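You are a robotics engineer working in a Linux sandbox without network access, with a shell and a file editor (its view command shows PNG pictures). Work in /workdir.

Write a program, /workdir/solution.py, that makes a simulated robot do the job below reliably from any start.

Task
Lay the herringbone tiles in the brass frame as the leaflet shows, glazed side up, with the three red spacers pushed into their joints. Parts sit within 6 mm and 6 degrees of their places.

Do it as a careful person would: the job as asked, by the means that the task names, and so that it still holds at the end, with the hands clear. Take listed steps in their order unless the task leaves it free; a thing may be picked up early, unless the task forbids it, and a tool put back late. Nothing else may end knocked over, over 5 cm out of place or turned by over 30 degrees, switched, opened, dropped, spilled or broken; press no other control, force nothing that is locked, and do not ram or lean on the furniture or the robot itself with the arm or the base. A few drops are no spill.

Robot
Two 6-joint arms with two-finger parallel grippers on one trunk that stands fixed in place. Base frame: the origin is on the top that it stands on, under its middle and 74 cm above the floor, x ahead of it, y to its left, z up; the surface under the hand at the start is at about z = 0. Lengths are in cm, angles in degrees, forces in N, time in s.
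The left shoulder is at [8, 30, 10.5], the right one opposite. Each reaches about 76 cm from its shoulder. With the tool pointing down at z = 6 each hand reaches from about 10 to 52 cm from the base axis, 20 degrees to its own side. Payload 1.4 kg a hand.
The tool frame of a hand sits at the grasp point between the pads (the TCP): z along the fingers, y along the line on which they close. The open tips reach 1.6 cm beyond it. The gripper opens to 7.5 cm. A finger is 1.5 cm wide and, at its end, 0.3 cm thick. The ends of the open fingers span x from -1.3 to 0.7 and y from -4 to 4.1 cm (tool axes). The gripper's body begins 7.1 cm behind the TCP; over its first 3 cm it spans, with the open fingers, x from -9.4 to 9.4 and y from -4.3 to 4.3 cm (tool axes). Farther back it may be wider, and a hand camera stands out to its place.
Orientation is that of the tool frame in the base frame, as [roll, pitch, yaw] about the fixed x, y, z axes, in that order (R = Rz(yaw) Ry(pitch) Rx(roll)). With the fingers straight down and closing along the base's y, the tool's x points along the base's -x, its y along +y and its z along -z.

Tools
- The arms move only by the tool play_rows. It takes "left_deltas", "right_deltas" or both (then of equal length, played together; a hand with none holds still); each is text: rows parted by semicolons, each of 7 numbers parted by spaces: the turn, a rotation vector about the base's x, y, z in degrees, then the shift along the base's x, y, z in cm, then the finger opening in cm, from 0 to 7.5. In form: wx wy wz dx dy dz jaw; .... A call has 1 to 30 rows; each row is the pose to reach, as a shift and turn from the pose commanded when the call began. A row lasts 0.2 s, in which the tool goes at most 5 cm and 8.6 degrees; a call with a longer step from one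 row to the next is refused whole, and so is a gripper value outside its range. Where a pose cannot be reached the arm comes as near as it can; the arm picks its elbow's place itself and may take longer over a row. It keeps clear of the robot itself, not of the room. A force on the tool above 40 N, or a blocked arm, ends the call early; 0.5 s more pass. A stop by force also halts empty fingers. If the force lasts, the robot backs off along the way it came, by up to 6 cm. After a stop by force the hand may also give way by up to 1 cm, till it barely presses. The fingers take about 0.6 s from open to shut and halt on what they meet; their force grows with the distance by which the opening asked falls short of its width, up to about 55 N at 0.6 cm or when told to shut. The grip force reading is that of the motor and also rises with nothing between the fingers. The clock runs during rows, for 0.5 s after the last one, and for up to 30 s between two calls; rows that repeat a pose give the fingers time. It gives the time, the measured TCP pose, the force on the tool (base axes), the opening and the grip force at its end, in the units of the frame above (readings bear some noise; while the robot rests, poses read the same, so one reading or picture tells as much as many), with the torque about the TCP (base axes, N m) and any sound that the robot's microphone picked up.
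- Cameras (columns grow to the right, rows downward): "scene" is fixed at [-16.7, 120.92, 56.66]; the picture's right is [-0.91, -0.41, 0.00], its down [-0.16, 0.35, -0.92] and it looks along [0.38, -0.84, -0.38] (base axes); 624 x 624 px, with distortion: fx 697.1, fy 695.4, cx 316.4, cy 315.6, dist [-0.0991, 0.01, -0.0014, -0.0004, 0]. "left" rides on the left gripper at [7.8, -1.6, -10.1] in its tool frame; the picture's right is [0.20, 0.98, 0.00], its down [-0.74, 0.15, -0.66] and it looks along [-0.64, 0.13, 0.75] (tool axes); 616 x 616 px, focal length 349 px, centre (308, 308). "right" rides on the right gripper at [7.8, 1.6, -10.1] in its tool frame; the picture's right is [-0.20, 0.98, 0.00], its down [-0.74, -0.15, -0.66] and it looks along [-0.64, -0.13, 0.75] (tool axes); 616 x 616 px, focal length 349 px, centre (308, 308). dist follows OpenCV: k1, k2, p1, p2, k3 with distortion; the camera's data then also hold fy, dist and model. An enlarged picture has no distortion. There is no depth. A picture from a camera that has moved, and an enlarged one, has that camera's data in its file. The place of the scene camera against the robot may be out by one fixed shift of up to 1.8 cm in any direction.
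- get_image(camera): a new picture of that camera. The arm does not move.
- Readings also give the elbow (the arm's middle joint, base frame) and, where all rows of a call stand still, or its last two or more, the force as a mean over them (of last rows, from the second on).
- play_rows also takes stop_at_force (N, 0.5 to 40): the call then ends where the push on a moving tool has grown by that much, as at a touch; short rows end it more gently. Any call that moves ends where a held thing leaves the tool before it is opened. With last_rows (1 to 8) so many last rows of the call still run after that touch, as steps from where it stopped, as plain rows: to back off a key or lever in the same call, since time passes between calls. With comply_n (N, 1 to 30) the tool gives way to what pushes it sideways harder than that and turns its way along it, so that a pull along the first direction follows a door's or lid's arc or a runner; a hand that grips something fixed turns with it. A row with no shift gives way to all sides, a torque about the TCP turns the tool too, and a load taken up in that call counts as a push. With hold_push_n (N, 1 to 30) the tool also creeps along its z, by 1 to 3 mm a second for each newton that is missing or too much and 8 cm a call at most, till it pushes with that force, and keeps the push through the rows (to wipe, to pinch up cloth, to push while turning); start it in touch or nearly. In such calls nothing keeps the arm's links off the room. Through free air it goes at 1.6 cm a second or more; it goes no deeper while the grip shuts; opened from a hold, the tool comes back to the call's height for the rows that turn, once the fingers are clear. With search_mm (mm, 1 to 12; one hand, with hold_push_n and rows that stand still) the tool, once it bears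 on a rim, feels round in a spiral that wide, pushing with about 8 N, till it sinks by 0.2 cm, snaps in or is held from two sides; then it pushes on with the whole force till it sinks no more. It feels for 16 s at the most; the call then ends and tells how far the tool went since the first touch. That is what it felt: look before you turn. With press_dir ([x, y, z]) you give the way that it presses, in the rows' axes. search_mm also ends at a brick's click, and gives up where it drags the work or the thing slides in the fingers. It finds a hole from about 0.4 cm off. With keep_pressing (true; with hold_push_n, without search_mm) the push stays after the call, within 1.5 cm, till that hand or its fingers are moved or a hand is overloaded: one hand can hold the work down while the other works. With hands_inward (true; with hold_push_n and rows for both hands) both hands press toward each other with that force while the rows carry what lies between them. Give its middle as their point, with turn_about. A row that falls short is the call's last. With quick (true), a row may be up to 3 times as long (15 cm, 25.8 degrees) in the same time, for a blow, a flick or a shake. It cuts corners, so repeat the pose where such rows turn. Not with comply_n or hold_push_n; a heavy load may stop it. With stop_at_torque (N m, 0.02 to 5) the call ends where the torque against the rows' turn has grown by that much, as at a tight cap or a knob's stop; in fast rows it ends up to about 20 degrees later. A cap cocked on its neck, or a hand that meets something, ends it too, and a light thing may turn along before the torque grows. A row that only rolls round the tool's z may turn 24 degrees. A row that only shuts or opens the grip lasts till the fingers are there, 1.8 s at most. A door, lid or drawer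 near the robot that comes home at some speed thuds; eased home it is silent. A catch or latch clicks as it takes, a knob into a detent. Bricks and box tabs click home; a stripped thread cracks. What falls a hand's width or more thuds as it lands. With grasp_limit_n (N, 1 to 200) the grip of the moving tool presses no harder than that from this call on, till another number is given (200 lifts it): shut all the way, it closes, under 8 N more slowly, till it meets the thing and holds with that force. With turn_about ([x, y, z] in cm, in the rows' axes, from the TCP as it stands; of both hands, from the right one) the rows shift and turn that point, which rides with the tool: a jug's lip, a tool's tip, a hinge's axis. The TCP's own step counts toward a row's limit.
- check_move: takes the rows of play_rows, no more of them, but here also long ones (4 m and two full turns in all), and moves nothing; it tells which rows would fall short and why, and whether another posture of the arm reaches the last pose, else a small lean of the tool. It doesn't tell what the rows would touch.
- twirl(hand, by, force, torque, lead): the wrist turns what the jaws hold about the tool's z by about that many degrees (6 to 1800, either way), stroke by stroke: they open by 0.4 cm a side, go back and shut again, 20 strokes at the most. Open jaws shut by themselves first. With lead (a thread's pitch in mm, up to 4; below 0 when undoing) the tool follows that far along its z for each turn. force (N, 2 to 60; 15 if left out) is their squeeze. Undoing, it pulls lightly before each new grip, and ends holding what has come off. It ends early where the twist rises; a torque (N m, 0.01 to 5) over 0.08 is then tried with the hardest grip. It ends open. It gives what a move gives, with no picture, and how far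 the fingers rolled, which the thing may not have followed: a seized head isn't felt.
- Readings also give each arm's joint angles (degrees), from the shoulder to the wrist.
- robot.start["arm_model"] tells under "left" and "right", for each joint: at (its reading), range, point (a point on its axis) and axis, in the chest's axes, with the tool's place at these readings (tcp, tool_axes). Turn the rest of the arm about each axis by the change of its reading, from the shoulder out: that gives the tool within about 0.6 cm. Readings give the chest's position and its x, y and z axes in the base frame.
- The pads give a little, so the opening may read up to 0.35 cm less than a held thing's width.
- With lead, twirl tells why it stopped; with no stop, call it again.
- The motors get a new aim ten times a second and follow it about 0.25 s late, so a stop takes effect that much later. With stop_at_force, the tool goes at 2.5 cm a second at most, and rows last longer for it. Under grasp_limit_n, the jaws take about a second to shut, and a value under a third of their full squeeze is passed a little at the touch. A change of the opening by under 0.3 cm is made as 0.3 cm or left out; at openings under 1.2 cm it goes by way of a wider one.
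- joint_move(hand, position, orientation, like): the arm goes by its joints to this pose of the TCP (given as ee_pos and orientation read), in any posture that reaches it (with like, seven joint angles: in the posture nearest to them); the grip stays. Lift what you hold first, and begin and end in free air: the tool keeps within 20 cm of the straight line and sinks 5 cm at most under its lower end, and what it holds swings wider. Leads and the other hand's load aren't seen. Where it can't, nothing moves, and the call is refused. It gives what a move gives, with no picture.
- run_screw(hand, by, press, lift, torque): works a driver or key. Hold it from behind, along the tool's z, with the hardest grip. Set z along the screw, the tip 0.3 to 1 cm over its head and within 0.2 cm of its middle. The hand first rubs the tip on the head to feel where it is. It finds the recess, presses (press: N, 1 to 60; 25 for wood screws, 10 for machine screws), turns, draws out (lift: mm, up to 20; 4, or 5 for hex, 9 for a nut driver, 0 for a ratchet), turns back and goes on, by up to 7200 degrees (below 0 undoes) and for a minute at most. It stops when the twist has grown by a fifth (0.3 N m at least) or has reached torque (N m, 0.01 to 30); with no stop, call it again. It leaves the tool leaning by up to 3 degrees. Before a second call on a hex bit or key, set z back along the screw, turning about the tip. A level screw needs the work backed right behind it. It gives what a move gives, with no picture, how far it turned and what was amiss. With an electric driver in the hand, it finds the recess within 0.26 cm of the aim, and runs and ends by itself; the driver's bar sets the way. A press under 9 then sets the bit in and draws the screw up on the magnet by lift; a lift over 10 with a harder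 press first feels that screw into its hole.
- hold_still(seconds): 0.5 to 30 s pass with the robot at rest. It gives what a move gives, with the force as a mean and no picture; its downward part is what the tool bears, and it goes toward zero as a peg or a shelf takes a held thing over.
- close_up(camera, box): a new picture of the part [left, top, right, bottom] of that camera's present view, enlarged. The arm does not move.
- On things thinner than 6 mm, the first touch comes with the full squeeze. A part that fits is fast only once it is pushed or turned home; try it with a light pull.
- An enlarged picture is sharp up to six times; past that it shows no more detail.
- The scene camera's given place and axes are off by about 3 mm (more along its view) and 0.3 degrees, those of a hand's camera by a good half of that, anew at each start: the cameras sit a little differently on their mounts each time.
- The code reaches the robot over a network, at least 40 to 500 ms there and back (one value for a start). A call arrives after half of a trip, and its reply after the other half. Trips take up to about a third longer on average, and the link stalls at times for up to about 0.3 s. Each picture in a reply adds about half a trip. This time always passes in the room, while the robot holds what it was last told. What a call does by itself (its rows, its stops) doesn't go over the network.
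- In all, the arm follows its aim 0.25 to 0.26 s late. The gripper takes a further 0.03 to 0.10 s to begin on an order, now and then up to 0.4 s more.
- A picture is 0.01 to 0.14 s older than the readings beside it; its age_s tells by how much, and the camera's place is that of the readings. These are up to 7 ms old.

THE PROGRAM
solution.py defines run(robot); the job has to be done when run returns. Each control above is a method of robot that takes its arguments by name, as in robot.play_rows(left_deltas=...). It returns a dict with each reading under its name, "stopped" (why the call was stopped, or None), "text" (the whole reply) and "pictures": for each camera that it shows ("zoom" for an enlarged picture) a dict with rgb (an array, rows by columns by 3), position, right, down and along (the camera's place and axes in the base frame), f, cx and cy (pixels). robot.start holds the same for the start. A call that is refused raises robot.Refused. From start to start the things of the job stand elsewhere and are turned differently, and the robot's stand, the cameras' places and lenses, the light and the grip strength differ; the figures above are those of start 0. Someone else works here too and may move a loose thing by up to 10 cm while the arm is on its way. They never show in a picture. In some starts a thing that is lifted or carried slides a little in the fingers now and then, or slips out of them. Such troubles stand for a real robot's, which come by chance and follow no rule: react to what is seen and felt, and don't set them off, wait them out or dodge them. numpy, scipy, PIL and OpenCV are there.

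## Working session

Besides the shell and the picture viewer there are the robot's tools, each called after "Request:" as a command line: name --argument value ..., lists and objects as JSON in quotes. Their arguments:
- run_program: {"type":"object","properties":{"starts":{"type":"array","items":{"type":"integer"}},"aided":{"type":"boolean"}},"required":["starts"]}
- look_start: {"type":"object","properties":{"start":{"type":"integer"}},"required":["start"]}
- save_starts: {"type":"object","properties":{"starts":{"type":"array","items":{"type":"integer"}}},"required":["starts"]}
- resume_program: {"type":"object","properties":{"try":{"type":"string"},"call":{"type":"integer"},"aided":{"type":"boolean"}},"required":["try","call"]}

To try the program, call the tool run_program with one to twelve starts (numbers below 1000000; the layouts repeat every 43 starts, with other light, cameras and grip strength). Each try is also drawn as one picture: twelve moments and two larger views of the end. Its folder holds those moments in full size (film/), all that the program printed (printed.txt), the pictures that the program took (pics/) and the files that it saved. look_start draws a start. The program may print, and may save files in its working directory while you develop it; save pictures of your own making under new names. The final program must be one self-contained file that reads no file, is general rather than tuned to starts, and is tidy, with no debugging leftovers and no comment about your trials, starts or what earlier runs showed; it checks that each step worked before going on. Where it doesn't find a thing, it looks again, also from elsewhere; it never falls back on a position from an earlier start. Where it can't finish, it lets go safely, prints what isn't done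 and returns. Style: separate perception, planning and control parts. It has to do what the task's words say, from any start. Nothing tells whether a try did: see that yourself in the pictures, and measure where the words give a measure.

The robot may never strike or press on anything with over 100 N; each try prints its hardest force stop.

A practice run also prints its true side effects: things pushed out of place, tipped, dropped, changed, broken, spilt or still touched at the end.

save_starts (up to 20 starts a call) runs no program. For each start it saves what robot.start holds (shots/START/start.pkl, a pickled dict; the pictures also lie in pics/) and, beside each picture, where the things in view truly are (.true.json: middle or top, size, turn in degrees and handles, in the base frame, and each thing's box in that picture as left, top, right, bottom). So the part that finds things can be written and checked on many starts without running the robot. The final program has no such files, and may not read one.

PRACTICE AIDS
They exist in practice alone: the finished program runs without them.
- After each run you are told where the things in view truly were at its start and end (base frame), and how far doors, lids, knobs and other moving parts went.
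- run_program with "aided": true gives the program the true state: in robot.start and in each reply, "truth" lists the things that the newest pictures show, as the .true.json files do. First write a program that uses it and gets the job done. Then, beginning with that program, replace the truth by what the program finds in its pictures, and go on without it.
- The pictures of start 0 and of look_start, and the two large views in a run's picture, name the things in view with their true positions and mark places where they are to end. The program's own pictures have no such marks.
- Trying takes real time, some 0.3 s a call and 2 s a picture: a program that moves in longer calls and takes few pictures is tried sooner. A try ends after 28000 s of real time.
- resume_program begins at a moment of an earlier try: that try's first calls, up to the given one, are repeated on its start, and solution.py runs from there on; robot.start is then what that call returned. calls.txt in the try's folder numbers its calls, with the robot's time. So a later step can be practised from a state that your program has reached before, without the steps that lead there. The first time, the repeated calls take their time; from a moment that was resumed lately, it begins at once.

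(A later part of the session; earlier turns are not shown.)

```bash
cd /workdir; cat src/p2_pictures.py src/p3_belief.py
```

```text
# ======================================================================================
# Perception: pictures and colours
# ======================================================================================

WOOD_CAST = np.array([0.115, 0.0, -0.22])
TIP_MARKS = np.array([[0.6, -3.89, 1.4], [0.6, 3.89, 1.4]])


class Camera:
    """A pinhole camera; the columns of its rotation are the picture's right, down and along."""

    def __init__(self, pose, f, centre):
        self.pose, self.f, self.centre = pose, f, np.array(centre, float)

    def at(self, pose):
        return Camera(pose, self.f, self.centre)

    def project(self, points):
        local = self.pose.local(points)
        depth = np.maximum(local[..., 2:], 0.05)
        return self.centre + self.f * local[..., :2] / depth, local[..., 2]

    def rays(self, pixels):
        flat = (np.asarray(pixels, float) - self.centre) / self.f
        return unit(np.concatenate([flat, np.ones_like(flat[..., :1])], -1) @ self.pose.R.T)

    def on_level(self, pixels, z):
        """Where the pixels' rays meet a level plane; far away if they don't."""
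        rays = self.rays(pixels)
        return self.pose.p + rays * (self.pose.p[2] - z) / np.maximum(-rays[..., 2:], 1e-3)

    def elevation(self, points):
        return 90 - angle_between(self.pose.p - points, UP)


def sample(image, pixels, order=1):
    """The image's values at pixel positions; zero outside it."""
    where = [pixels[..., 1] - 0.5, pixels[..., 0] - 0.5]
    if image.ndim == 2:
        return map_coordinates(image, where, order=order, output=np.float32, cval=0.0)
    return np.stack([sample(image[..., k], pixels, order) for k in range(image.shape[2])], -1)


def fill_hull(mask, camera, points, value=1):
    pixels, depth = camera.project(points)
    if (depth > 0.5).sum() >= 3:
        corners = np.clip(pixels[depth > 0.5] - 0.5, -5000, 5000).round().astype(np.int32)
        cv2.fillConvexPoly(mask, cv2.convexHull(corners), value)


def grow(mask, pixels):
    shape = cv2.getStructuringElement(cv2.MORPH_ELLIPSE, (2 * pixels + 1, 2 * pixels + 1))
    return cv2.dilate(mask.astype(np.uint8), shape).astype(bool)


def blobs(mask, least_area):
    """The pixel positions of each connected part of a mask."""
    count, labels, stats, _ = cv2.connectedComponentsWithStats(mask.astype(np.uint8))
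    for k in range(1, count):
        x, y, w, h, area = stats[k]
        if area >= least_area:
            yield np.argwhere(labels[y:y + h, x:x + w] == k)[:, ::-1] + [x + 0.5, y + 0.5]


class Optics:
    """What is learnt about one hand's camera: its colour cast and how it sits on the gripper."""

    def __init__(self, side):
        self.side, self.gains, self.mount = side, np.ones(3, np.float32), nominal_mount(side)

    def calibrate(self, pictures):
        self.balance_on_wood(pictures)
        self.aim_at_fingertips([p for p in pictures if p.gap > WIDE_OPEN - 0.05])

    def balance_on_wood(self, pictures):
        logs = np.log(np.vstack([cv2.blur(p.raw[:260], (5, 5))[::4, ::4].reshape(-1, 3) for p in pictures]) + 3.0)
        logs = logs[(logs[:, 1] > np.log(80)) & (logs.max(1) < np.log(250))]
        casts, cast = logs - logs[:, 1:2], WOOD_CAST
        for reach in (0.16, 0.1, 0.06, 0.04):
            near = norm(casts - cast) < reach
            cast = np.median(casts[near], axis=0) if near.sum() > 100 else cast
        self.gains = np.exp(WOOD_CAST - cast).astype(np.float32)

    def aim_at_fingertips(self, pictures):
        """Moves the mount so that the open fingers' tips fall where the pictures show them."""
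        nominal = pictures[0].lens.at(nominal_mount(self.side))
        expected = nominal.project(TIP_MARKS)[0]
        found = [[tip for p in pictures if (tip := find_fingertip(p.raw, at)) is not None] for at in expected]
        seen = np.array([np.median(tips, axis=0) if tips else at for tips, at in zip(found, expected)])
        weight = np.array([[2.0 if tips else 0.2] for tips in found])

        def misfit(step):
            pixels = nominal.at(nominal.pose.nudged(step)).project(TIP_MARKS)[0]
            return np.r_[((pixels - seen) * weight).ravel(), step / np.repeat([0.12, 0.3], 3)]

        self.mount = nominal.pose.nudged(least_squares(misfit, np.zeros(6)).x)


def find_fingertip(rgb, expected):
    """The middle of the last bit of a dark finger, if it stands out from what is behind it."""
    u, v = expected.astype(int)
    grey = cv2.resize(rgb[v - 16:v + 22, u - 20:u + 20].mean(2).astype(np.float32), None, fx=4, fy=4,
                      interpolation=cv2.INTER_CUBIC)
    dark, light = np.percentile(grey[-40:], 12), np.median(grey[:80])
    if light < 1.5 * dark or np.percentile(grey[:24], 5) < (dark + light) / 2:
        return None
    parts = [b for b in blobs(grey < (dark + light) / 2, 1200) if b[:, 1].max() > len(grey) - 2]
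    if len(parts) != 1 or not 12 < np.ptp(parts[0][:640, 1]) < 56:
        return None
    return parts[0][:640].mean(0) / 4 + [u - 20, v - 16]


class Picture:
    """A hand camera's picture with the state of the robot at that moment."""

    def __init__(self, data, optics, angles, gap):
        self.raw, self.optics, self.side = np.asarray(data["rgb"]), optics, optics.side
        self.lens = Camera(Pose(), data["f"], (data["cx"], data["cy"]))
        self.angles, self.q, self.gap = angles, angles[optics.side], gap

    def camera(self, tool):
        return self.lens.at(tool @ self.optics.mount)

    @cached_property
    def rgb(self):
        return cv2.GaussianBlur(self.raw.astype(np.float32), (0, 0), 0.6) * self.optics.gains

    @cached_property
    def tones(self):
        """Red and blue against green, and brightness, as logarithms; blown-out pixels are white."""
        logs = np.log(cv2.GaussianBlur(self.rgb, (0, 0), 0.7) + 3)
        keep = np.clip((252.0 - self.raw.min(2)) / 12, 0, 1).astype(np.float32)
        return (logs[..., 0] - logs[..., 1]) * keep, (logs[..., 2] - logs[..., 1]) * keep, logs[..., 1]

    @cached_property
    def yellowness(self):
        return (self.rgb[..., 0] + self.rgb[..., 1]) / 2 - self.rgb[..., 2]

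    @cached_property
    def level(self):
        """The brightness of the table, or of the picture where little of the table shows."""
        red, blue, bright = self.tones
        wood = (np.hypot(red - WOOD_CAST[0], blue - WOOD_CAST[2]) < 0.07) & self.clear
        return np.median(bright[wood if wood.sum() > 3000 else self.clear])

    @cached_property
    def colours(self):
        red, blue, bright = self.tones
        lit = bright > self.level - 0.55
        grey = (red - blue < 0.2) & (red - blue > -0.2) & (np.abs(red) < 0.11)
        return {"teal": (red < -0.16) & (blue > -0.2) & (blue < 0.25) & (bright > np.log(18)),
                "white": grey & lit,
                "grey": grey,
                "red": (red > 0.42) & (blue > -0.25 - 0.2 * red) & (self.rgb[..., 0] > 25),
                "brass": (blue < -0.36) & (red < 0.25) & (red > 0.0) & (bright > self.level - 0.9)}

    @cached_property
    def fingers(self):
        mask = np.zeros(self.raw.shape[:2], np.uint8)
        for hull in gripper_hulls(self.gap):
            fill_hull(mask, self.camera(Pose()), hull)
        return grow(mask, int(3 * self.lens.f / 350))

    @cached_property
    def clear(self):
        """Where no part of the robot is in the way."""
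        camera = self.camera(tool_pose(self.side, self.q))
        mask = self.fingers.astype(np.uint8)
        ball = unit(grid([-1, 0, 1], [-1, 0, 1], [-1, 0, 1]))
        for side, q in self.angles.items():
            centres, radii = arm_balls(side, q)
            parts = slice(0, 8 if side == self.side else None)
            for centre, radius in zip(centres[parts], radii[parts]):
                fill_hull(mask, camera, centre + ball * (radius + 0.6))
        return mask == 0


# ======================================================================================
# Perception: things with straight edges
# ======================================================================================

def edge_samples(across, level, half_length, count, outward):
    """Points, directions and outward directions along an edge that crosses the x axis."""
    along = np.linspace(-half_length, half_length, count)
    points = np.stack([np.full(count, across), along, np.full(count, level)], 1)
    return np.stack([points, np.tile([0.0, 1, 0], (count, 1)), np.tile([outward, 0.0, 0], (count, 1))], 1)


def refine_peak(values, index):
    rows = np.arange(len(values))
    before, at, after = (values[rows, np.clip(index + k, 0, values.shape[1] - 1)] for k in (-1, 0, 1))
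    return index + np.clip(0.5 * (before - after) / np.minimum(before - 2 * at + after, -1e-9), -0.5, 0.5)


class Tile:
    """A tile; its pose is that of the middle of its glazed face, x along its length."""
    EASED = 0.02
    NOISE = 0.8

    def __init__(self, colour, long, pose):
        self.colour, self.long, self.pose = colour, long, pose
        self.half = np.array([TILE_LENGTH if long else TILE_WIDTH, TILE_WIDTH, TILE_THICK]) / 2
        self.period = 180 if long else 90
        self.sightings, self.slot = 0, None

    def __str__(self):
        return f"{'long' if self.long else 'square'} {self.colour} tile"

    def like(self, other):
        return (self.colour, self.long) == (other.colour, other.long)

    def boxes(self, pose=None, margin=0.0):
        return [Box((pose or self.pose) @ Pose([0, 0, -self.half[2]]), self.half + margin)]

    def face(self, inset=0.5):
        """Points all over the glazed face, in the tile's axes."""
        x, y = self.half[:2] - inset
        return grid(np.linspace(-x, x, 9 if self.long else 5), np.linspace(-y, y, 5), [0])

    def edges(self, eye):
        parts = []
        for k in range(4):
            across, along = self.half[k % 2], self.half[1 - k % 2]
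            parts.append(edge_samples(across - self.EASED, 0, along - 0.35, 20 if along > 3 else 12, 1)
                         @ about_z(90.0 * k).T)
        return parts

    @staticmethod
    def locate_edge(picture, pixels):
        """The first clear change of colour on the way out of the face."""
        profile = sample(picture.rgb, pixels).mean(1)
        change = norm(np.gradient(profile, axis=1)) / (profile[:, :3].mean((1, 2))[:, None] + 30)
        least = np.maximum(0.016, 0.22 * change.max(1, keepdims=True))
        peak = (change[:, 1:-1] >= np.maximum(change[:, :-2], change[:, 2:])) & (change[:, 1:-1] > least)
        return refine_peak(change, peak.argmax(1) + 1), peak.any(1)


class Frame:
    """The board with its brass rim; its pose lies on the table under the middle."""
    NOISE = 1.1

    def __init__(self, pose):
        self.pose = pose

    def boxes(self, pose=None, margin=0.0):
        pose = pose or self.pose
        middle, height = (RIM_INNER + RIM_OUTER) / 2, (RIM_TOP - BOARD_TOP) / 2
        bars = [Box(pose @ Pose(R=about_z(90.0 * k)) @ Pose([middle, 0, RIM_TOP - height]),
                    np.array([RIM_OUTER - middle, RIM_OUTER, height]) + margin) for k in range(4)]
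        return bars + [Box(pose.raised(BOARD_TOP / 2), np.array([BOARD_HALF, BOARD_HALF, BOARD_TOP / 2]) + margin)]

    def edges(self, eye):
        """The outline of each brass bar as seen from the eye."""
        parts = []
        for k in range(4):
            turn = about_z(90.0 * k)
            side = eye @ turn[:, 0]
            inner = edge_samples(RIM_INNER, BOARD_TOP if side < RIM_INNER else RIM_TOP, 9.6, 32, -1)
            outer = edge_samples(RIM_OUTER, RIM_TOP if side < RIM_OUTER else BOARD_TOP, 10.0, 32, 1)
            parts += [inner @ turn.T, outer @ turn.T]
        return parts

    @staticmethod
    def locate_edge(picture, pixels):
        """The steepest fall of yellowness."""
        fall = -np.gradient(sample(picture.yellowness, pixels).mean(1), axis=1) / np.exp(picture.level)
        index = fall[:, 1:-1].argmax(1) + 1
        return refine_peak(fall, index), fall[np.arange(len(fall)), index] > 0.012


Match = namedtuple("Match", "points pixels normals edge found")


def match_edges(picture, camera, body, pose, reach, blockers, usable):
    """Pairs the visible samples of a body's edges with edges of the picture within reach (cm)."""
    parts = body.edges(pose.local(camera.pose.p))
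    edge = np.concatenate([np.full(len(part), k) for k, part in enumerate(parts)])
    points, along, outward = np.concatenate(parts).transpose(1, 0, 2)
    pixels, depth = camera.project(pose.apply(points))
    tangent = unit(camera.project(pose.apply(points + 0.01 * along))[0] - pixels)
    normals = tangent[:, ::-1] * [1, -1]
    scale = ((camera.project(pose.apply(points + 0.01 * outward))[0] - pixels) * normals).sum(1) / 0.01
    normals *= np.sign(scale)[:, None]
    span = np.clip(np.abs(scale) * reach, 0, 40) + 2.0
    visible = (depth > 2) & (np.abs(scale) > 1.5)
    for offset in (-1.0, 0.0, 1.0):
        visible &= sample(usable, pixels + offset * normals * np.minimum(span, 3.5)[:, None], 0) > 0
    for box in blockers:
        visible &= ~box.hides(camera.pose.p, pose.apply(points))
    points, pixels, normals, tangent, span, edge = (
        values[visible] for values in (points, pixels, normals, tangent, span, edge))
    if not visible.any():
        return Match(points, pixels, normals, edge, np.zeros(0, bool))
    limit = np.ceil(span.max())
    steps = np.arange(-limit, limit + 0.1, 0.5)
    offsets = np.clip(steps, -span[:, None], span[:, None])
    probes = (pixels[:, None, None] + offsets[:, None, :, None] * normals[:, None, None]
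              + np.array([-1.5, 0, 1.5])[:, None, None] * tangent[:, None, None])
    index, found = body.locate_edge(picture, np.clip(probes, 0.6, np.array(picture.raw.shape[1::-1]) - 0.6))
    offset = 0.5 * index - limit
    pixels = pixels + offset[:, None] * normals
    return Match(points, pixels, normals, edge, found & (np.abs(offset) < span - 0.4) & (sample(usable, pixels, 0) > 0))


def edge_errors(camera, pose, match):
    """The samples' distances from their edges in pixels, and how they change as the points move."""
    points = pose.apply(match.points)
    local = camera.pose.local(points)
    flat = local[:, :2] / local[:, 2:]
    errors = ((camera.centre + camera.f * flat - match.pixels) * match.normals).sum(1)
    slope = np.column_stack([match.normals, -(flat * match.normals).sum(1)]) * camera.f / local[:, 2:]
    return errors, points, slope @ camera.pose.R.T


def motion_slopes(points, slopes, pivot):
    return np.hstack([slopes, np.radians(np.cross(points - pivot, slopes))])


Support = namedtuple("Support", "visible share edges")
Fit = namedtuple("Fit", "step covariance support")


def fit_edges(picture, tool, bodies, covariance, start, reaches, blockers=()):
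    """Fits the tool's pose and the bodies' poses to the picture's edges.

    The result is a step of six values for the tool and for each body, weighed against the
    covariance of their present poses, and tells how well each body's edges were found.
    """
    prior = np.linalg.inv(covariance)
    step = np.array(start, float)
    usable = (picture.clear & ~grow(picture.colours["red"], 3)).astype(np.uint8)

    def placed():
        steps = step.reshape(-1, 6)
        return tool.nudged(steps[0]), [body.pose.nudged(s) for body, s in zip(bodies, steps[1:])]

    for reach in reaches:
        hand, poses = placed()
        boxes = [body.boxes(pose, 0.04) for body, pose in zip(bodies, poses)]
        matches = [match_edges(picture, picture.camera(hand), body, pose, reach,
                               [*blockers, *itertools.chain(*boxes[:k], *boxes[k + 1:])], usable)
                   for k, (body, pose) in enumerate(zip(bodies, poses))]
        for softness in (1.0, 0.5, 0.25, 0.12):
            hand, poses = placed()
            information, pull, support = prior.copy(), -prior @ step, []
            for k, (body, pose, match) in enumerate(zip(bodies, poses, matches)):
                errors, points, slopes = edge_errors(picture.camera(hand), pose, match)
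                rows = np.zeros((len(errors), len(step)))
                rows[:, :6] = -motion_slopes(points, slopes, hand.p)
                rows[:, 6 * k + 6:6 * k + 12] = motion_slopes(points, slopes, pose.p)
                tolerance = 0.6 + softness * reach * norm(slopes)
                weights = match.found / (1 + (errors / tolerance) ** 2) ** 2 / body.NOISE ** 2
                information += rows.T @ (rows * weights[:, None])
                pull -= rows.T @ (weights * errors)
                good = match.found & (np.abs(errors) < 1.2)
                support.append(Support(len(good), good.sum() / max(len(good), 1),
                                       np.bincount(match.edge[good], minlength=8)))
            step += np.linalg.solve(information, pull)
    return Fit(step, np.linalg.inv(information), support)


def colour_share(picture, camera, tile, pose, blockers=()):
    """How much of a tile's face is in view, and how much of that has the tile's colour."""
    points = pose.apply(tile.face())
    pixels, depth = camera.project(points)
    seen = (depth > 2) & (sample((picture.clear & ~picture.colours["red"]).astype(np.uint8), pixels, 0) > 0)
    for box in blockers:
        seen &= ~box.hides(camera.pose.p, points)
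    if not seen.any():
        return 0.0, 0.0
    return seen.mean(), sample(picture.colours[tile.colour].astype(np.uint8), pixels[seen], 0).mean()


def find_tiles(picture, camera, colour, mask, unknown, top):
    """Rough poses of flat tiles, with their faces at height top, that explain a colour mask."""
    scale, found = 5.0, []
    evidence = np.where(unknown, 0, np.where(mask, 1.0, -1.0)).astype(np.float32)
    for blob in blobs(mask & ~unknown, 120):
        places = camera.on_level(blob[::max(1, len(blob) // 400)], top)
        low, high = places.min(0), places.max(0)
        middle = np.median(places, axis=0)
        if (high - low).max() > 34 or camera.elevation(middle) < 17 or norm(high - low) < 3.5:
            continue
        shape = ((high - low)[:2] * scale + 16 * scale).astype(int)
        origin = low - [8, 8, 0]
        cells = origin + grid(np.arange(shape[0]), np.arange(shape[1]), [0]) / scale
        pixels, depth = camera.project(cells)
        patch = (sample(evidence, pixels) * (depth > 1)).reshape(shape).astype(np.float32)
        reach = (np.abs(cells - (low + high) / 2) < (high - low) / 2 + 0.5).all(1).reshape(shape)
        sweep = (camera.pose.p - middle)[:2] * TILE_THICK / (camera.pose.p[2] - top + TILE_THICK)
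        for _ in range(4):
            best = best_tile_shape(patch, reach, sweep, scale)
            if best is None:
                break
            long, yaw, cell = best
            found.append(Tile(colour, long, flat_pose(*(origin[:2] + cell / scale), top, yaw)))
    return found


def tile_outline(long, yaw, sweep, scale, margin):
    """A tile's face and the sides that show, as seen in the plane of the face."""
    half = np.array([TILE_LENGTH if long else TILE_WIDTH, TILE_WIDTH]) / 2 + margin
    corners = grid([-1, 1], [-1, 1]) * half @ about_z(yaw)[:2, :2].T
    corners = (np.vstack([corners, corners + sweep]) * scale + 45)[:, ::-1]
    image = np.zeros((91, 91), np.uint8)
    cv2.fillConvexPoly(image, cv2.convexHull((corners * 16).astype(np.int32)), 255, cv2.LINE_AA, 4)
    return image.astype(np.float32) / 255


def best_tile_shape(patch, reach, sweep, scale):
    """The tile that best covers the patch's evidence; it is struck from the patch."""
    if (patch[reach] > 0).sum() < 11 * scale ** 2:
        return None

    def rate(long, yaw):
        inside = tile_outline(long, yaw, sweep, scale, -0.1)
        kernel = 1.4 * inside - 0.4 * tile_outline(long, yaw, sweep, scale, 0.6)
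        score = np.where(reach, cv2.filter2D(patch, -1, kernel, borderType=cv2.BORDER_CONSTANT), -1e9)
        return score.max(), long, yaw, np.array(np.unravel_index(score.argmax(), score.shape))

    best = max((rate(long, yaw) for long in (True, False) for yaw in np.arange(0.0, 180 if long else 90, 15)),
               key=lambda rated: rated[0])
    for turn in (6, 3):
        best = max([best, rate(best[1], best[2] - turn), rate(best[1], best[2] + turn)], key=lambda rated: rated[0])
    _, long, yaw, (i, j) = best
    cover = np.zeros(np.array(patch.shape) + 90, np.float32)
    cover[i:i + 91, j:j + 91] = tile_outline(long, yaw, sweep, scale, -0.1)
    cover = cover[45:-45, 45:-45] > 0.5
    hits, misses = (patch[cover] > 0.3).mean(), (patch[cover] < -0.3).mean()
    patch[grow(cover, 1)] = -0.2
    return (long, yaw, np.array([i, j])) if hits > 0.45 and misses < 0.3 * hits else None


# ======================================================================================
# Perception: the joint estimate of the arms' errors and the things' poses
# ======================================================================================

def spread(shift, turn, height=0.01, tilt=0.05):
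    """The variances of a pose that is mostly free to slide and turn on a level."""
    return np.array([shift, shift, height, tilt, tilt, turn]) ** 2


class Belief:
    """A Kalman filter over both arms' calibrations and the poses of the frame and the tiles."""
    WOBBLE = np.repeat([0.1, 0.25], 3) ** 2

    def __init__(self):
        self.calibration = {side: Calibration(side) for side in SIGN}
        self.bodies = []
        self.covariance = np.diag(np.tile(Calibration.SPREAD ** 2, 2))

    def rows(self, part):
        size = len(Calibration.SPREAD)
        if isinstance(part, str):
            return np.arange(size) + size * list(SIGN).index(part)
        return np.arange(6) + 2 * size + 6 * self.bodies.index(part)

    def add(self, body, variances):
        self.bodies.append(body)
        self.covariance = np.pad(self.covariance, (0, 6))
        self.loosen(body, variances)

    def remove(self, body):
        rows = self.rows(body)
        self.covariance = np.delete(np.delete(self.covariance, rows, 0), rows, 1)
        self.bodies.remove(body)

    def loosen(self, part, variances):
        rows = self.rows(part)
        self.covariance[rows, rows] += variances

    def relate(self, side, q, bodies):
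        """How the poses of a tool and some bodies depend on the state, and their covariance."""
        link = np.zeros((6 + 6 * len(bodies), len(self.covariance)))
        link[:6, self.rows(side)] = self.calibration[side].jacobian(q)
        for k, body in enumerate(bodies):
            link[6 * k + 6:6 * k + 12, self.rows(body)] = np.eye(6)
        covariance = link @ self.covariance @ link.T
        covariance[:6, :6] += np.diag(self.WOBBLE)
        return link, covariance

    def absorb(self, link, covariance, fit):
        gain = self.covariance @ link.T @ np.linalg.inv(covariance)
        step = gain @ fit.step
        self.covariance = self.covariance - gain @ (covariance - fit.covariance) @ gain.T
        self.covariance = (self.covariance + self.covariance.T) / 2
        for side, calibration in self.calibration.items():
            calibration.values = calibration.values + step[self.rows(side)]
        for body in self.bodies:
            body.pose = body.pose.nudged(step[self.rows(body)])


def doubt(covariance, k, offset):
    """How unsure the place of body k is, in cm, as seen from a tool that is offset away from it."""
    relative = np.zeros((3, len(covariance)))
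    relative[:, :3], relative[:, 6 * k + 6:6 * k + 9] = -np.eye(3), np.eye(3)
    relative[:, 3:6] = np.radians(np.cross(np.eye(3), offset))
    return np.sqrt(np.trace(relative @ covariance @ relative.T))
```

```bash
cd /workdir; for f in dev/build.sh dev/ds.py dev/lg.py dev/mont.py dev/truth.py dev/xlib.py dev/x3.py dev/xb.sh dev/plot.py; do echo "== $f"; cat $f; done; ls runs/008_start7 runs/008_start7/* | head -60; cat shots/7/pics/*scene*.true.json | head -c 1500
```

```text
== dev/build.sh
#!/bin/bash
# build.sh          -> dev/sol.py (module for offline tests)
# build.sh dev [x]  -> also solution.py with dev hooks (and an experiment file)
# build.sh final    -> also the plain solution.py
cd /workdir; cat src/p*.py > dev/sol.py
if [ "$1" = dev ]; then cat src/p*.py dev/hooks.py $2 > solution.py; fi
if [ "$1" = final ]; then cat src/p*.py > solution.py; fi
== dev/ds.py
from sol import *
import lg,pickle,json
from lg import mont
from truth import things
def survey(run):
    P=lg.pics(run); opt={s:Optics(s) for s in SIGN}; out=[]
    park={s:joint_angles(s,polar_pose(s,60,11,15,25,10)) for s in SIGN}
    for l in P:
        ang=dict(park); ang[l['side']]=joint_angles(l['side'],Pose(l['p'],l['R']))
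        out.append(Picture(l['pic'],opt[l['side']],ang,l['jaw']))
    for s in SIGN: opt[s].calibrate([p for p in out if p.side==s])
    return out
def draw(im,cam,body,pose=None,col=(255,0,255),k=1):
    pose=pose or body.pose
    for part in body.edges(pose.local(cam.pose.p)):
        uv,z=cam.project(pose.apply(part[:,0]))
        for u in uv[z>1]:
            if abs(u).max()<3000: cv2.circle(im,(int(u[0]*k),int(u[1]*k)),1,col,-1)
== dev/lg.py
import pickle,numpy as np,cv2,sys,glob
sys.path.insert(0,'/workdir/dev')
from kin import *
np.set_printoptions(precision=2,suppress=True,linewidth=200)
def log(n): return pickle.load(open(rundir(n)+'/log.pkl','rb'))
def mont(ims,cols=3,size=None,out='/workdir/dev/m.png',labels=None):
    ims=[np.ascontiguousarray(i) for i in ims]
    if size: ims=[cv2.resize(i,(size,size),interpolation=cv2.INTER_AREA) for i in ims]
    if labels:
        for i,l in zip(ims,labels): cv2.putText(i,str(l),(5,22),0,.7,(255,0,255),2)
    while len(ims)%cols: ims.append(np.zeros_like(ims[0]))
    cv2.imwrite(out,np.vstack([np.hstack(ims[i:i+cols]) for i in range(0,len(ims),cols)])[:,:,::-1])
def rundir(n): return n if isinstance(n,str) else f'/workdir/runs/{n[0]:03d}_start{n[1]}' if isinstance(n,tuple) else glob.glob(f'/workdir/runs/{n:03d}_*')[0]
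def pics(n):
    P=[l for l in log(n) if l['kind']=='pic']
    F=[f for f in sorted(glob.glob(rundir(n)+'/pics/*.png'),key=lambda f:int(f.split('/')[-1].split('_')[0])) if not f.split('/')[-1].startswith('000')]
    for l,f in zip(P,F):
        if 'rgb' not in l['pic']: l['pic']['rgb']=cv2.imread(f)[:,:,::-1].copy()
    return P
== dev/mont.py
import pickle,sys,numpy as np,cv2
def load(s): return pickle.load(open(f'/workdir/shots/{s}/start.pkl','rb'))
if __name__=='__main__':
    cam=sys.argv[1]; ss=[int(x) for x in sys.argv[2].split(',')]
    ims=[]
    for s in ss:
        im=load(s)['pictures'][cam]['rgb'][:616,:616,::-1].copy()
        cv2.putText(im,str(s),(10,30),0,1,(0,0,255),2); ims.append(im)
    while len(ims)%3: ims.append(np.zeros_like(ims[0]))
    M=np.vstack([np.hstack(ims[i:i+3]) for i in range(0,len(ims),3)])
    cv2.imwrite('/workdir/dev/m.png',M)
== dev/truth.py
import json,glob
def things(s):
    out={}
    for f in sorted(glob.glob(f'/workdir/shots/{s}/pics/*.true.json')):
        for t in json.load(open(f))['things']:
            out[(t['name'],tuple(t['centre']))]=t
    return list(out.values())
if __name__=='__main__':
    import pickle
    names=set()
    for s in list(range(46))+[86]:
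        T=things(s)
        for t in T: names.add((t['name'],tuple(t['size'])))
        lf=[t for t in T if t['name']=='leaflet']
        d=pickle.load(open(f'/workdir/shots/{s}/start.pkl','rb'))
        print(s,len(T),'leaf',[(t['centre'][:2],t['yaw']) for t in lf],'sp',[(*t['centre'],t['tilt']) for t in T if 'spacer' in t['name']], 'odd',[(t['name'],t['centre'],t['tilt']) for t in T if 'tile' in t['name'] and 'spacer' not in t['name'] and (t['tilt']>0 or t['centre'][2]>0.65)])
    print(names)
== dev/xlib.py
import numpy as np, cv2, pickle
from scipy.spatial.transform import Rotation as Ro
LOG=[]
def rpy(o): return Ro.from_euler('xyz',o,degrees=True).as_matrix()
class XArm:
    def __init__(s,robot,side):
        s.r=robot; s.side=side; s.take(robot.start)
        s.cp=s.p.copy(); s.cR=s.R.copy(); s.jaw=7.5
    def take(s,r):
        s.p=np.array(r[s.side+'_ee_pos']); s.R=rpy(r[s.side+'_orientation']); s.q=np.delete(r[s.side+'_joint angles'],2); s.last=r
    def play(s,poses,tag='',**kw):
        for i in range(0,len(poses),30):
            part=poses[i:i+30]
            rows=';'.join(' '.join('%.3f'%v for v in (*tv(R@s.cR.T),*(p-s.cp),j)) for p,R,j in part)
            r=s.r.play_rows(**{s.side+'_deltas':rows},**kw); s.take(r)
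            s.cp,s.cR,s.jaw=np.array(part[-1][0]),part[-1][1],part[-1][2]
            LOG.append(dict(kind='move',tag=tag,side=s.side,cp=s.cp.copy(),cR=s.cR.copy(),reply={k:v for k,v in r.items() if k not in('pictures','text')}))
            bad=[(k,v) for k,v in r.items() if 'reach' in k or (k=='stopped' and v)]
            if bad: print('!!',tag,bad)
        return r
    def go(s,p,R,jaw=None,tag='',step=3.,hold=0,**kw):
        jaw=s.jaw if jaw is None else jaw
        p=np.array(p,float); w=tv(R@s.cR.T)
        n=int(max(np.linalg.norm(p-s.cp)/step,np.linalg.norm(w)/7))+1
        return s.play([(s.cp+(p-s.cp)*k/n,rv(w*k/n)@s.cR,jaw) for k in list(range(1,n+1))+[n]*hold],tag,**kw)
    def goj(s,p,R,jaw=None,tag='',**kw):
        jaw=s.jaw if jaw is None else jaw
        q0=ik(s.side,s.cp,s.cR); q1=ik(s.side,p,R)
        if margin(q1)<1: print('unreach',tag,p,q1); return None
        n=int(np.abs(q1-q0).max()/4)+1
        while True:
            P=[fk(s.side,q0+(q1-q0)*k/n) for k in range(n+1)]
            if all(np.linalg.norm(a[0]-b[0])<4 and np.linalg.norm(tv(a[1]@b[1].T))<8 for a,b in zip(P,P[1:])): break
            n+=1
        return s.play([(a,b,jaw) for a,b in P[1:]],tag,**kw)
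    def pic(s,tag='',box=None,cam=None):
        cam=cam or s.side
        r=s.r.get_image(camera=cam) if box is None else s.r.close_up(camera=cam,box=[int(v) for v in box])
        p=r['pictures'][cam if box is None else 'zoom']
        LOG.append(dict(kind='pic',tag=tag,side=s.side,jaw=s.last[s.side+'_finger_gap'],pic={k:v for k,v in p.items() if k!='rgb'},p=s.p.copy(),R=s.R.copy(),q=s.q.copy(),truth=r.get('truth')))
        return p
def dump(): pickle.dump(LOG,open('log.pkl','wb'))
def pose(yaw,tilt=0,roll=0): return Rz(yaw)@Ry(-tilt)@Rx(roll)@DOWN
== dev/x3.py
SURV=[(0,29,16,0,0,7.5),(-20,24,22,-30,20,.3),(-40,24,22,-30,20,.3),(-80,14,19,30,20,.3),(-100,10,16,-30,20,.3),(-30,12,13,0,0,.3),(0,14,19,30,20,7.5),(20,24,22,0,20,7.5),(40,18,22,0,20,7.5),(60,11,15,25,10,.3)]
def sp(side,az,r,z,yr,t,j):
    s=SIDE[side]; return np.array([6,30*s,z])+Rz(az*s)@[r,0,0],pose(s*(az+yr),t),j
def run(robot):
    A=[XArm(robot,s) for s in('left','right')]
    A[1].goj(*sp('right',*SURV[0])); A[1].goj(*sp('right',*SURV[-1]))
    for a in A:
        for i,v in enumerate(SURV):
            a.goj(*sp(a.side,*v)); a.pic('s%d'%i)
    dump()
== dev/xb.sh
#!/bin/bash
# build an experiment into solution.py
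cd /workdir; (sed '/^if __name__/,$d' dev/kin.py; cat dev/xlib.py $1) > solution.py
== dev/plot.py
import sys; sys.path.insert(0,'/workdir/dev')
from truth import things
import numpy as np, cv2
S=2.4
def px(x,y): return (int(round((80-y)*S)),int(round((80-x)*S)))
def draw(s):
    im=np.full((int(90*S),int(160*S),3),(150,180,200),np.uint8)
    for y in (30,-30):
        cv2.circle(im,px(6,y),int(4*S),(40,40,40),-1); cv2.circle(im,px(6,y),int(46*S),(90,90,90),1)
    for t in things(s):
        c=np.array(t['centre'][:2]); a=np.radians(t['yaw']); R=np.array([[np.cos(a),-np.sin(a)],[np.sin(a),np.cos(a)]])
        pts=[px(*(c+R@np.array([i*t['size'][0]/2,j*t['size'][1]/2]))) for i,j in[(1,1),(1,-1),(-1,-1),(-1,1)]]
        col=(120,110,0) if 'teal' in t['name'] else (255,255,255) if 'white' in t['name'] else (0,0,255) if 'spacer' in t['name'] else (100,100,100)
        cv2.fillPoly(im,[np.array(pts)],col)
    cv2.putText(im,str(s),(5,20),0,.7,(0,0,0),2); im[0]=0; im[:,0]=0
    return im
ims=[draw(s) for s in range(43)]+[draw(43),draw(44)]
cv2.imwrite('/workdir/dev/m.png',np.vstack([np.hstack(ims[i:i+5]) for i in range(0,45,5)]))
runs/008_start7/calls.txt
runs/008_start7/film.png
runs/008_start7/log.pkl
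runs/008_start7/printed.txt
runs/008_start7/solution.py

runs/008_start7:
calls.txt
film
film.png
log.pkl
pics
printed.txt
solution.py

runs/008_start7/film:
00_0s.png
01_5s.png
02_11s.png
03_19s.png
04_26s.png
05_32s.png
06_32s.png
07_38s.png
08_44s.png
09_53s.png
10_59s.png
11_61s.png

runs/008_start7/pics:
000_left.json
000_left.png
000_right.json
000_right.png
000_scene.json
000_scene.png
005_left.json
005_left.png
007_left.json
007_left.png
010_left.json
010_left.png
012_left.json
012_left.png
015_left.json
015_left.png
017_left.json
017_left.png
020_left.json
020_left.png
022_left.json
022_left.png
024_left.json
024_left.png
027_left.json
027_left.png
029_right.json
029_right.png
032_right.json
032_right.png
{"time_s": 0.0, "things": [{"name": "long teal tile", "centre": [39.2, 4.4, 0.6], "size": [9.9, 4.8, 1.1], "yaw": 43.0, "tilt": 0, "foot_top_z": [0.0, 1.1], "box": [217, 257, 228, 280]}, {"name": "long teal tile", "centre": [28.2, 6.0, 0.6], "size": [9.9, 4.8, 1.1], "yaw": -89.0, "tilt": 0, "foot_top_z": [0.0, 1.1], "box": [163, 272, 210, 296]}, {"name": "long teal tile", "centre": [12.8, 11.8, 0.6], "size": [9.9, 4.8, 1.1], "yaw": -157.0, "tilt": 0, "foot_top_z": [0.0, 1.1], "box": [92, 287, 133, 316]}, {"name": "square teal tile", "centre": [66.4, -2.8, 0.6], "size": [4.8, 4.8, 1.1], "yaw": -144.0, "tilt": 0, "foot_top_z": [0.0, 1.1], "box": [318, 235, 335, 246]}, {"name": "square teal tile", "centre": [19.8, 23.6, 0.6], "size": [4.8, 4.8, 1.1], "yaw": 125.0, "tilt": 0, "foot_top_z": [0.0, 1.1], "box": [93, 267, 122, 281]}, {"name": "long white tile", "centre": [36.7, -45.8, 0.6], "size": [9.9, 4.8, 1.1], "yaw": -134.0, "tilt": 0, "foot_top_z": [0.0, 1.1], "box": [400, 330, 443, 368]}, {"name": "long white tile", "centre": [31.2, -62.0, 0.6], "size": [9.9, 4.8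, 1.1], "yaw": 71.0, "tilt": 0, "foot_top_z": [0.0, 1.1], "box": [462, 376, 534, 427]}, {"name": "long white tile", "centre": [13.4, -59.5, 0.6], "size": [9.9, 4.8, 1.1], "yaw": 110.0, "tilt": 0, "foot_top_z": [0.0, 1.1], "box": [384, 437, 465, 486]}, {"name": "square white tile", "centre": [23.6, -44.3, 0.6], "size": [4.8, 4.8, 1.1], "yaw": 73.0, "tilt": 0, "foot_top_z": [0.0, 1.1], "box": [350, 366, 393, 396]}, {"nam
```

View /workdir/start0/pics/000_scene.png

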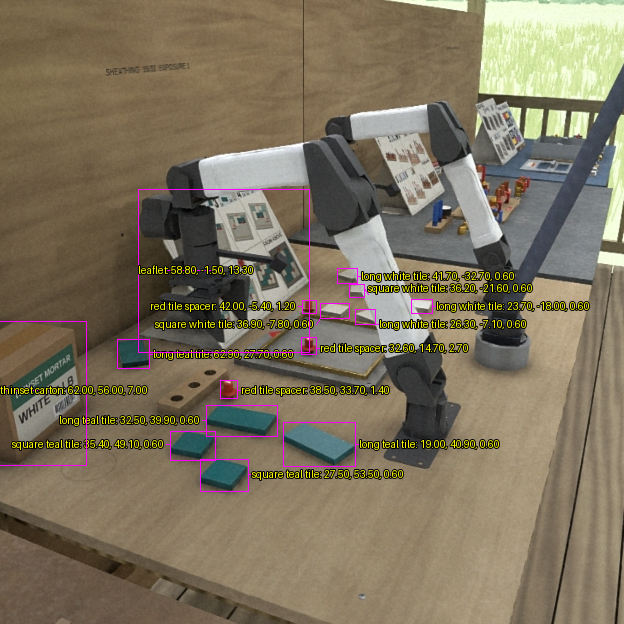

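```bash
cd /workdir/dev; python plot.py; python truth.py | cut -c1-220 | head -44
```

```text
0 15 leaf [([58.8, -1.5], -88.0)] sp [(38.5, 33.7, 1.4, 2), (32.6, 14.7, 2.7, 0), (42.0, -5.4, 1.2, 30)] odd []
1 13 leaf [([59.6, 22.1], -87.0)] sp [(31.7, 37.5, 2.7, 0), (20.7, 49.3, 1.4, 2), (57.7, 47.6, 1.2, 30)] odd []
2 14 leaf [([63.0, 11.6], -94.0)] sp [(13.2, 53.9, 2.5, 0), (41.8, 20.6, 2.7, 0), (27.1, 22.1, 2.7, 0)] odd []
3 15 leaf [([63.3, -39.1], -90.0)] sp [(36.2, -10.6, 1.4, 2), (32.3, 6.6, 1.2, 30), (17.7, 4.7, 1.2, 108)] odd []
4 15 leaf [([59.5, 12.9], -88.0)] sp [(48.0, 58.9, 1.4, 2), (21.1, 47.4, 1.2, 30), (9.2, 46.2, 1.2, 30)] odd []
5 14 leaf [([63.5, -6.8], -91.0)] sp [(16.6, 46.3, 2.5, 0), (53.1, 28.6, 1.4, 2), (43.7, 6.0, 2.7, 0)] odd []
6 14 leaf [([63.8, -27.9], -86.0)] sp [(27.0, 0.2, 1.4, 2), (54.6, 7.4, 1.2, 30), (43.3, 6.4, 1.2, 30)] odd []
7 16 leaf [([58.8, -41.0], -98.0)] sp [(65.8, -0.9, 2.5, 0), (24.2, -2.5, 1.4, 2), (29.9, 9.4, 2.5, 0)] odd []
8 15 leaf [([63.6, -8.8], -91.0)] sp [(57.1, 22.2, 1.4, 2), (27.5, 42.4, 1.2, 30), (39.8, 11.8, 1.2, 30)] odd []
9 14 leaf [([64.5, -0.2], -92.0)] sp [(54.7, 36.6, 1.4, 2), (28.9, 61.7, 1.2, 30), (41.3, 10.8, 2.7, 0)] odd []
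10 14 leaf [] sp [(38.4, 15.2, 2.7, 0), (37.4, 55.9, 1.4, 47), (34.3, 38.9, 1.2, 30)] odd []
11 15 leaf [([63.3, -0.8], -90.0)] sp [(30.5, 39.1, 1.4, 2), (48.9, 29.1, 1.2, 30), (40.5, 8.1, 2.7, 0)] odd []
12 15 leaf [([63.1, -6.5], -87.0)] sp [(27.9, 13.5, 1.4, 2), (44.3, 26.2, 1.2, 108), (31.4, 41.9, 1.2, 30)] odd []
13 16 leaf [([65.2, -37.1], -89.0)] sp [(55.5, -1.8, 1.4, 2), (49.9, 12.6, 1.2, 108), (34.1, 12.2, 1.2, 30)] odd []
14 15 leaf [([63.1, -8.4], -84.0)] sp [(41.2, 34.9, 1.4, 2), (48.1, 19.1, 1.4, 9), (39.1, 39.9, 1.2, 108)] odd []
15 15 leaf [([49.1, 0.3], -94.0)] sp [(40.4, 31.6, 1.4, 47), (13.2, 4.1, 2.7, 0), (24.3, 1.0, 2.7, 0)] odd []
16 14 leaf [([62.0, -31.5], -93.0)] sp [(34.2, 5.3, 2.5, 0), (40.6, -15.3, 2.7, 0), (42.7, 9.9, 1.4, 2)] odd []
17 16 leaf [([59.2, -42.1], -93.0)] sp [(26.1, 16.8, 1.4, 2), (59.0, 7.8, 1.2, 30), (36.5, -2.2, 1.2, 30)] odd []
18 14 leaf [([62.3, -15.4], -86.0)] sp [(36.7, -19.0, 2.7, 0), (40.8, -10.6, 2.7, 0)] odd []
19 15 leaf [([59.1, -6.7], -91.0)] sp [(33.3, 19.2, 1.4, 2), (41.0, 30.6, 2.5, 0), (32.9, -3.7, 2.7, 0)] odd []
20 15 leaf [([63.7, -10.7], -93.0)] sp [(28.8, 8.6, 1.7, 59), (52.8, 41.5, 1.2, 108), (37.0, 29.1, 1.2, 30)] odd []
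21 15 leaf [([62.3, -27.3], -89.0)] sp [(36.4, 11.5, 1.4, 2), (58.0, 14.5, 1.2, 108), (48.6, -30.4, 1.2, 30)] odd []
22 15 leaf [([64.1, -30.1], -88.0)] sp [(37.5, 21.0, 1.4, 2), (52.5, 7.6, 1.4, 9), (34.5, -25.8, 2.7, 0)] odd []
23 15 leaf [([64.4, -11.1], -89.0)] sp [(39.7, -10.3, 2.7, 0), (24.5, 30.3, 1.4, 2), (42.7, -2.5, 2.7, 0)] odd []
24 16 leaf [([63.3, -32.0], -90.0)] sp [(51.2, -22.8, 1.2, 108), (32.3, 2.9, 1.4, 2), (37.7, -31.1, 2.7, 0)] odd []
25 15 leaf [([61.4, -24.1], -93.0)] sp [(39.0, 27.3, 1.4, 2), (58.6, 8.1, 1.2, 30), (39.4, -0.5, 1.2, 108)] odd []
26 15 leaf [([65.1, -9.1], -88.0)] sp [(55.7, 36.0, 1.4, 2), (33.6, 13.8, 2.7, 0), (36.4, 31.6, 2.5, 0)] odd []
27 16 leaf [([61.9, -28.1], -86.0)] sp [(18.6, 4.1, 1.4, 2), (43.0, 4.2, 1.2, 30), (37.6, -17.0, 2.7, 0)] odd []
28 15 leaf [([62.4, -15.4], -83.0)] sp [(49.0, 10.3, 1.4, 2), (27.0, 9.9, 1.2, 30), (45.0, 24.3, 2.3, 30)] odd []
29 15 leaf [([61.7, -4.0], -90.0)] sp [(53.2, 36.6, 1.4, 2), (42.2, 43.1, 1.2, 30), (42.1, 20.3, 1.4, 3)] odd []
30 14 leaf [([61.0, -19.7], -88.0)] sp [(54.0, 29.6, 1.4, 2), (31.1, 23.3, 1.2, 30)] odd []
31 15 leaf [([63.5, -12.5], -88.0)] sp [(47.3, -8.6, 2.7, 0), (29.5, 30.5, 1.2, 108), (34.0, 14.8, 2.5, 0)] odd []
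32 16 leaf [([63.8, -37.9], -91.0)] sp [(31.4, 20.8, 2.5, 0), (54.7, 2.0, 1.2, 108), (54.2, -3.9, 1.2, 30)] odd []
33 14 leaf [([62.3, -14.8], -85.0)] sp [(36.8, 12.4, 1.2, 30), (37.2, 24.2, 1.2, 30)] odd []
34 14 leaf [([64.6, -17.7], -91.0)] sp [(20.5, 34.6, 1.4, 2), (36.7, -2.1, 2.7, 0), (19.8, 2.4, 1.2, 108)] odd []
35 15 leaf [([63.9, -9.2], -94.0)] sp [(51.5, 33.2, 1.4, 2), (23.6, 29.7, 1.2, 30), (33.9, 28.7, 1.5, 55)] odd []
36 11 leaf [] sp [(21.6, 63.3, 1.2, 108), (26.2, 52.1, 1.2, 30), (56.5, 63.7, 1.2, 108)] odd []
37 15 leaf [([64.0, -9.2], -88.0)] sp [(54.2, 29.6, 1.4, 2), (33.3, 13.7, 2.7, 0), (53.5, 14.6, 1.2, 108)] odd []
38 14 leaf [([61.3, -31.4], -84.0)] sp [(43.2, 19.5, 1.4, 2), (12.2, 6.9, 2.5, 0)] odd []
39 13 leaf [] sp [(47.6, 66.7, 1.4, 2), (40.6, 59.5, 2.5, 0), (36.3, 66.1, 1.2, 30)] odd []
40 15 leaf [([64.4, -7.9], -92.0)] sp [(24.2, 29.6, 1.4, 2), (27.0, 9.1, 2.7, 0), (37.8, 31.4, 1.2, 30)] odd []
41 11 leaf [] sp [(22.0, 50.5, 1.2, 108), (53.5, 62.9, 1.2, 30)] odd []
42 16 leaf [([65.3, -38.1], -91.0)] sp [(41.1, -24.7, 2.7, 0), (29.0, 2.0, 1.4, 2), (38.9, 11.3, 1.2, 30)] odd []
43 15 leaf [([58.8, -1.5], -88.0)] sp [(38.5, 33.7, 1.4, 2), (32.6, 14.7, 2.7, 0), (42.0, -5.4, 1.2, 30)] odd []
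```

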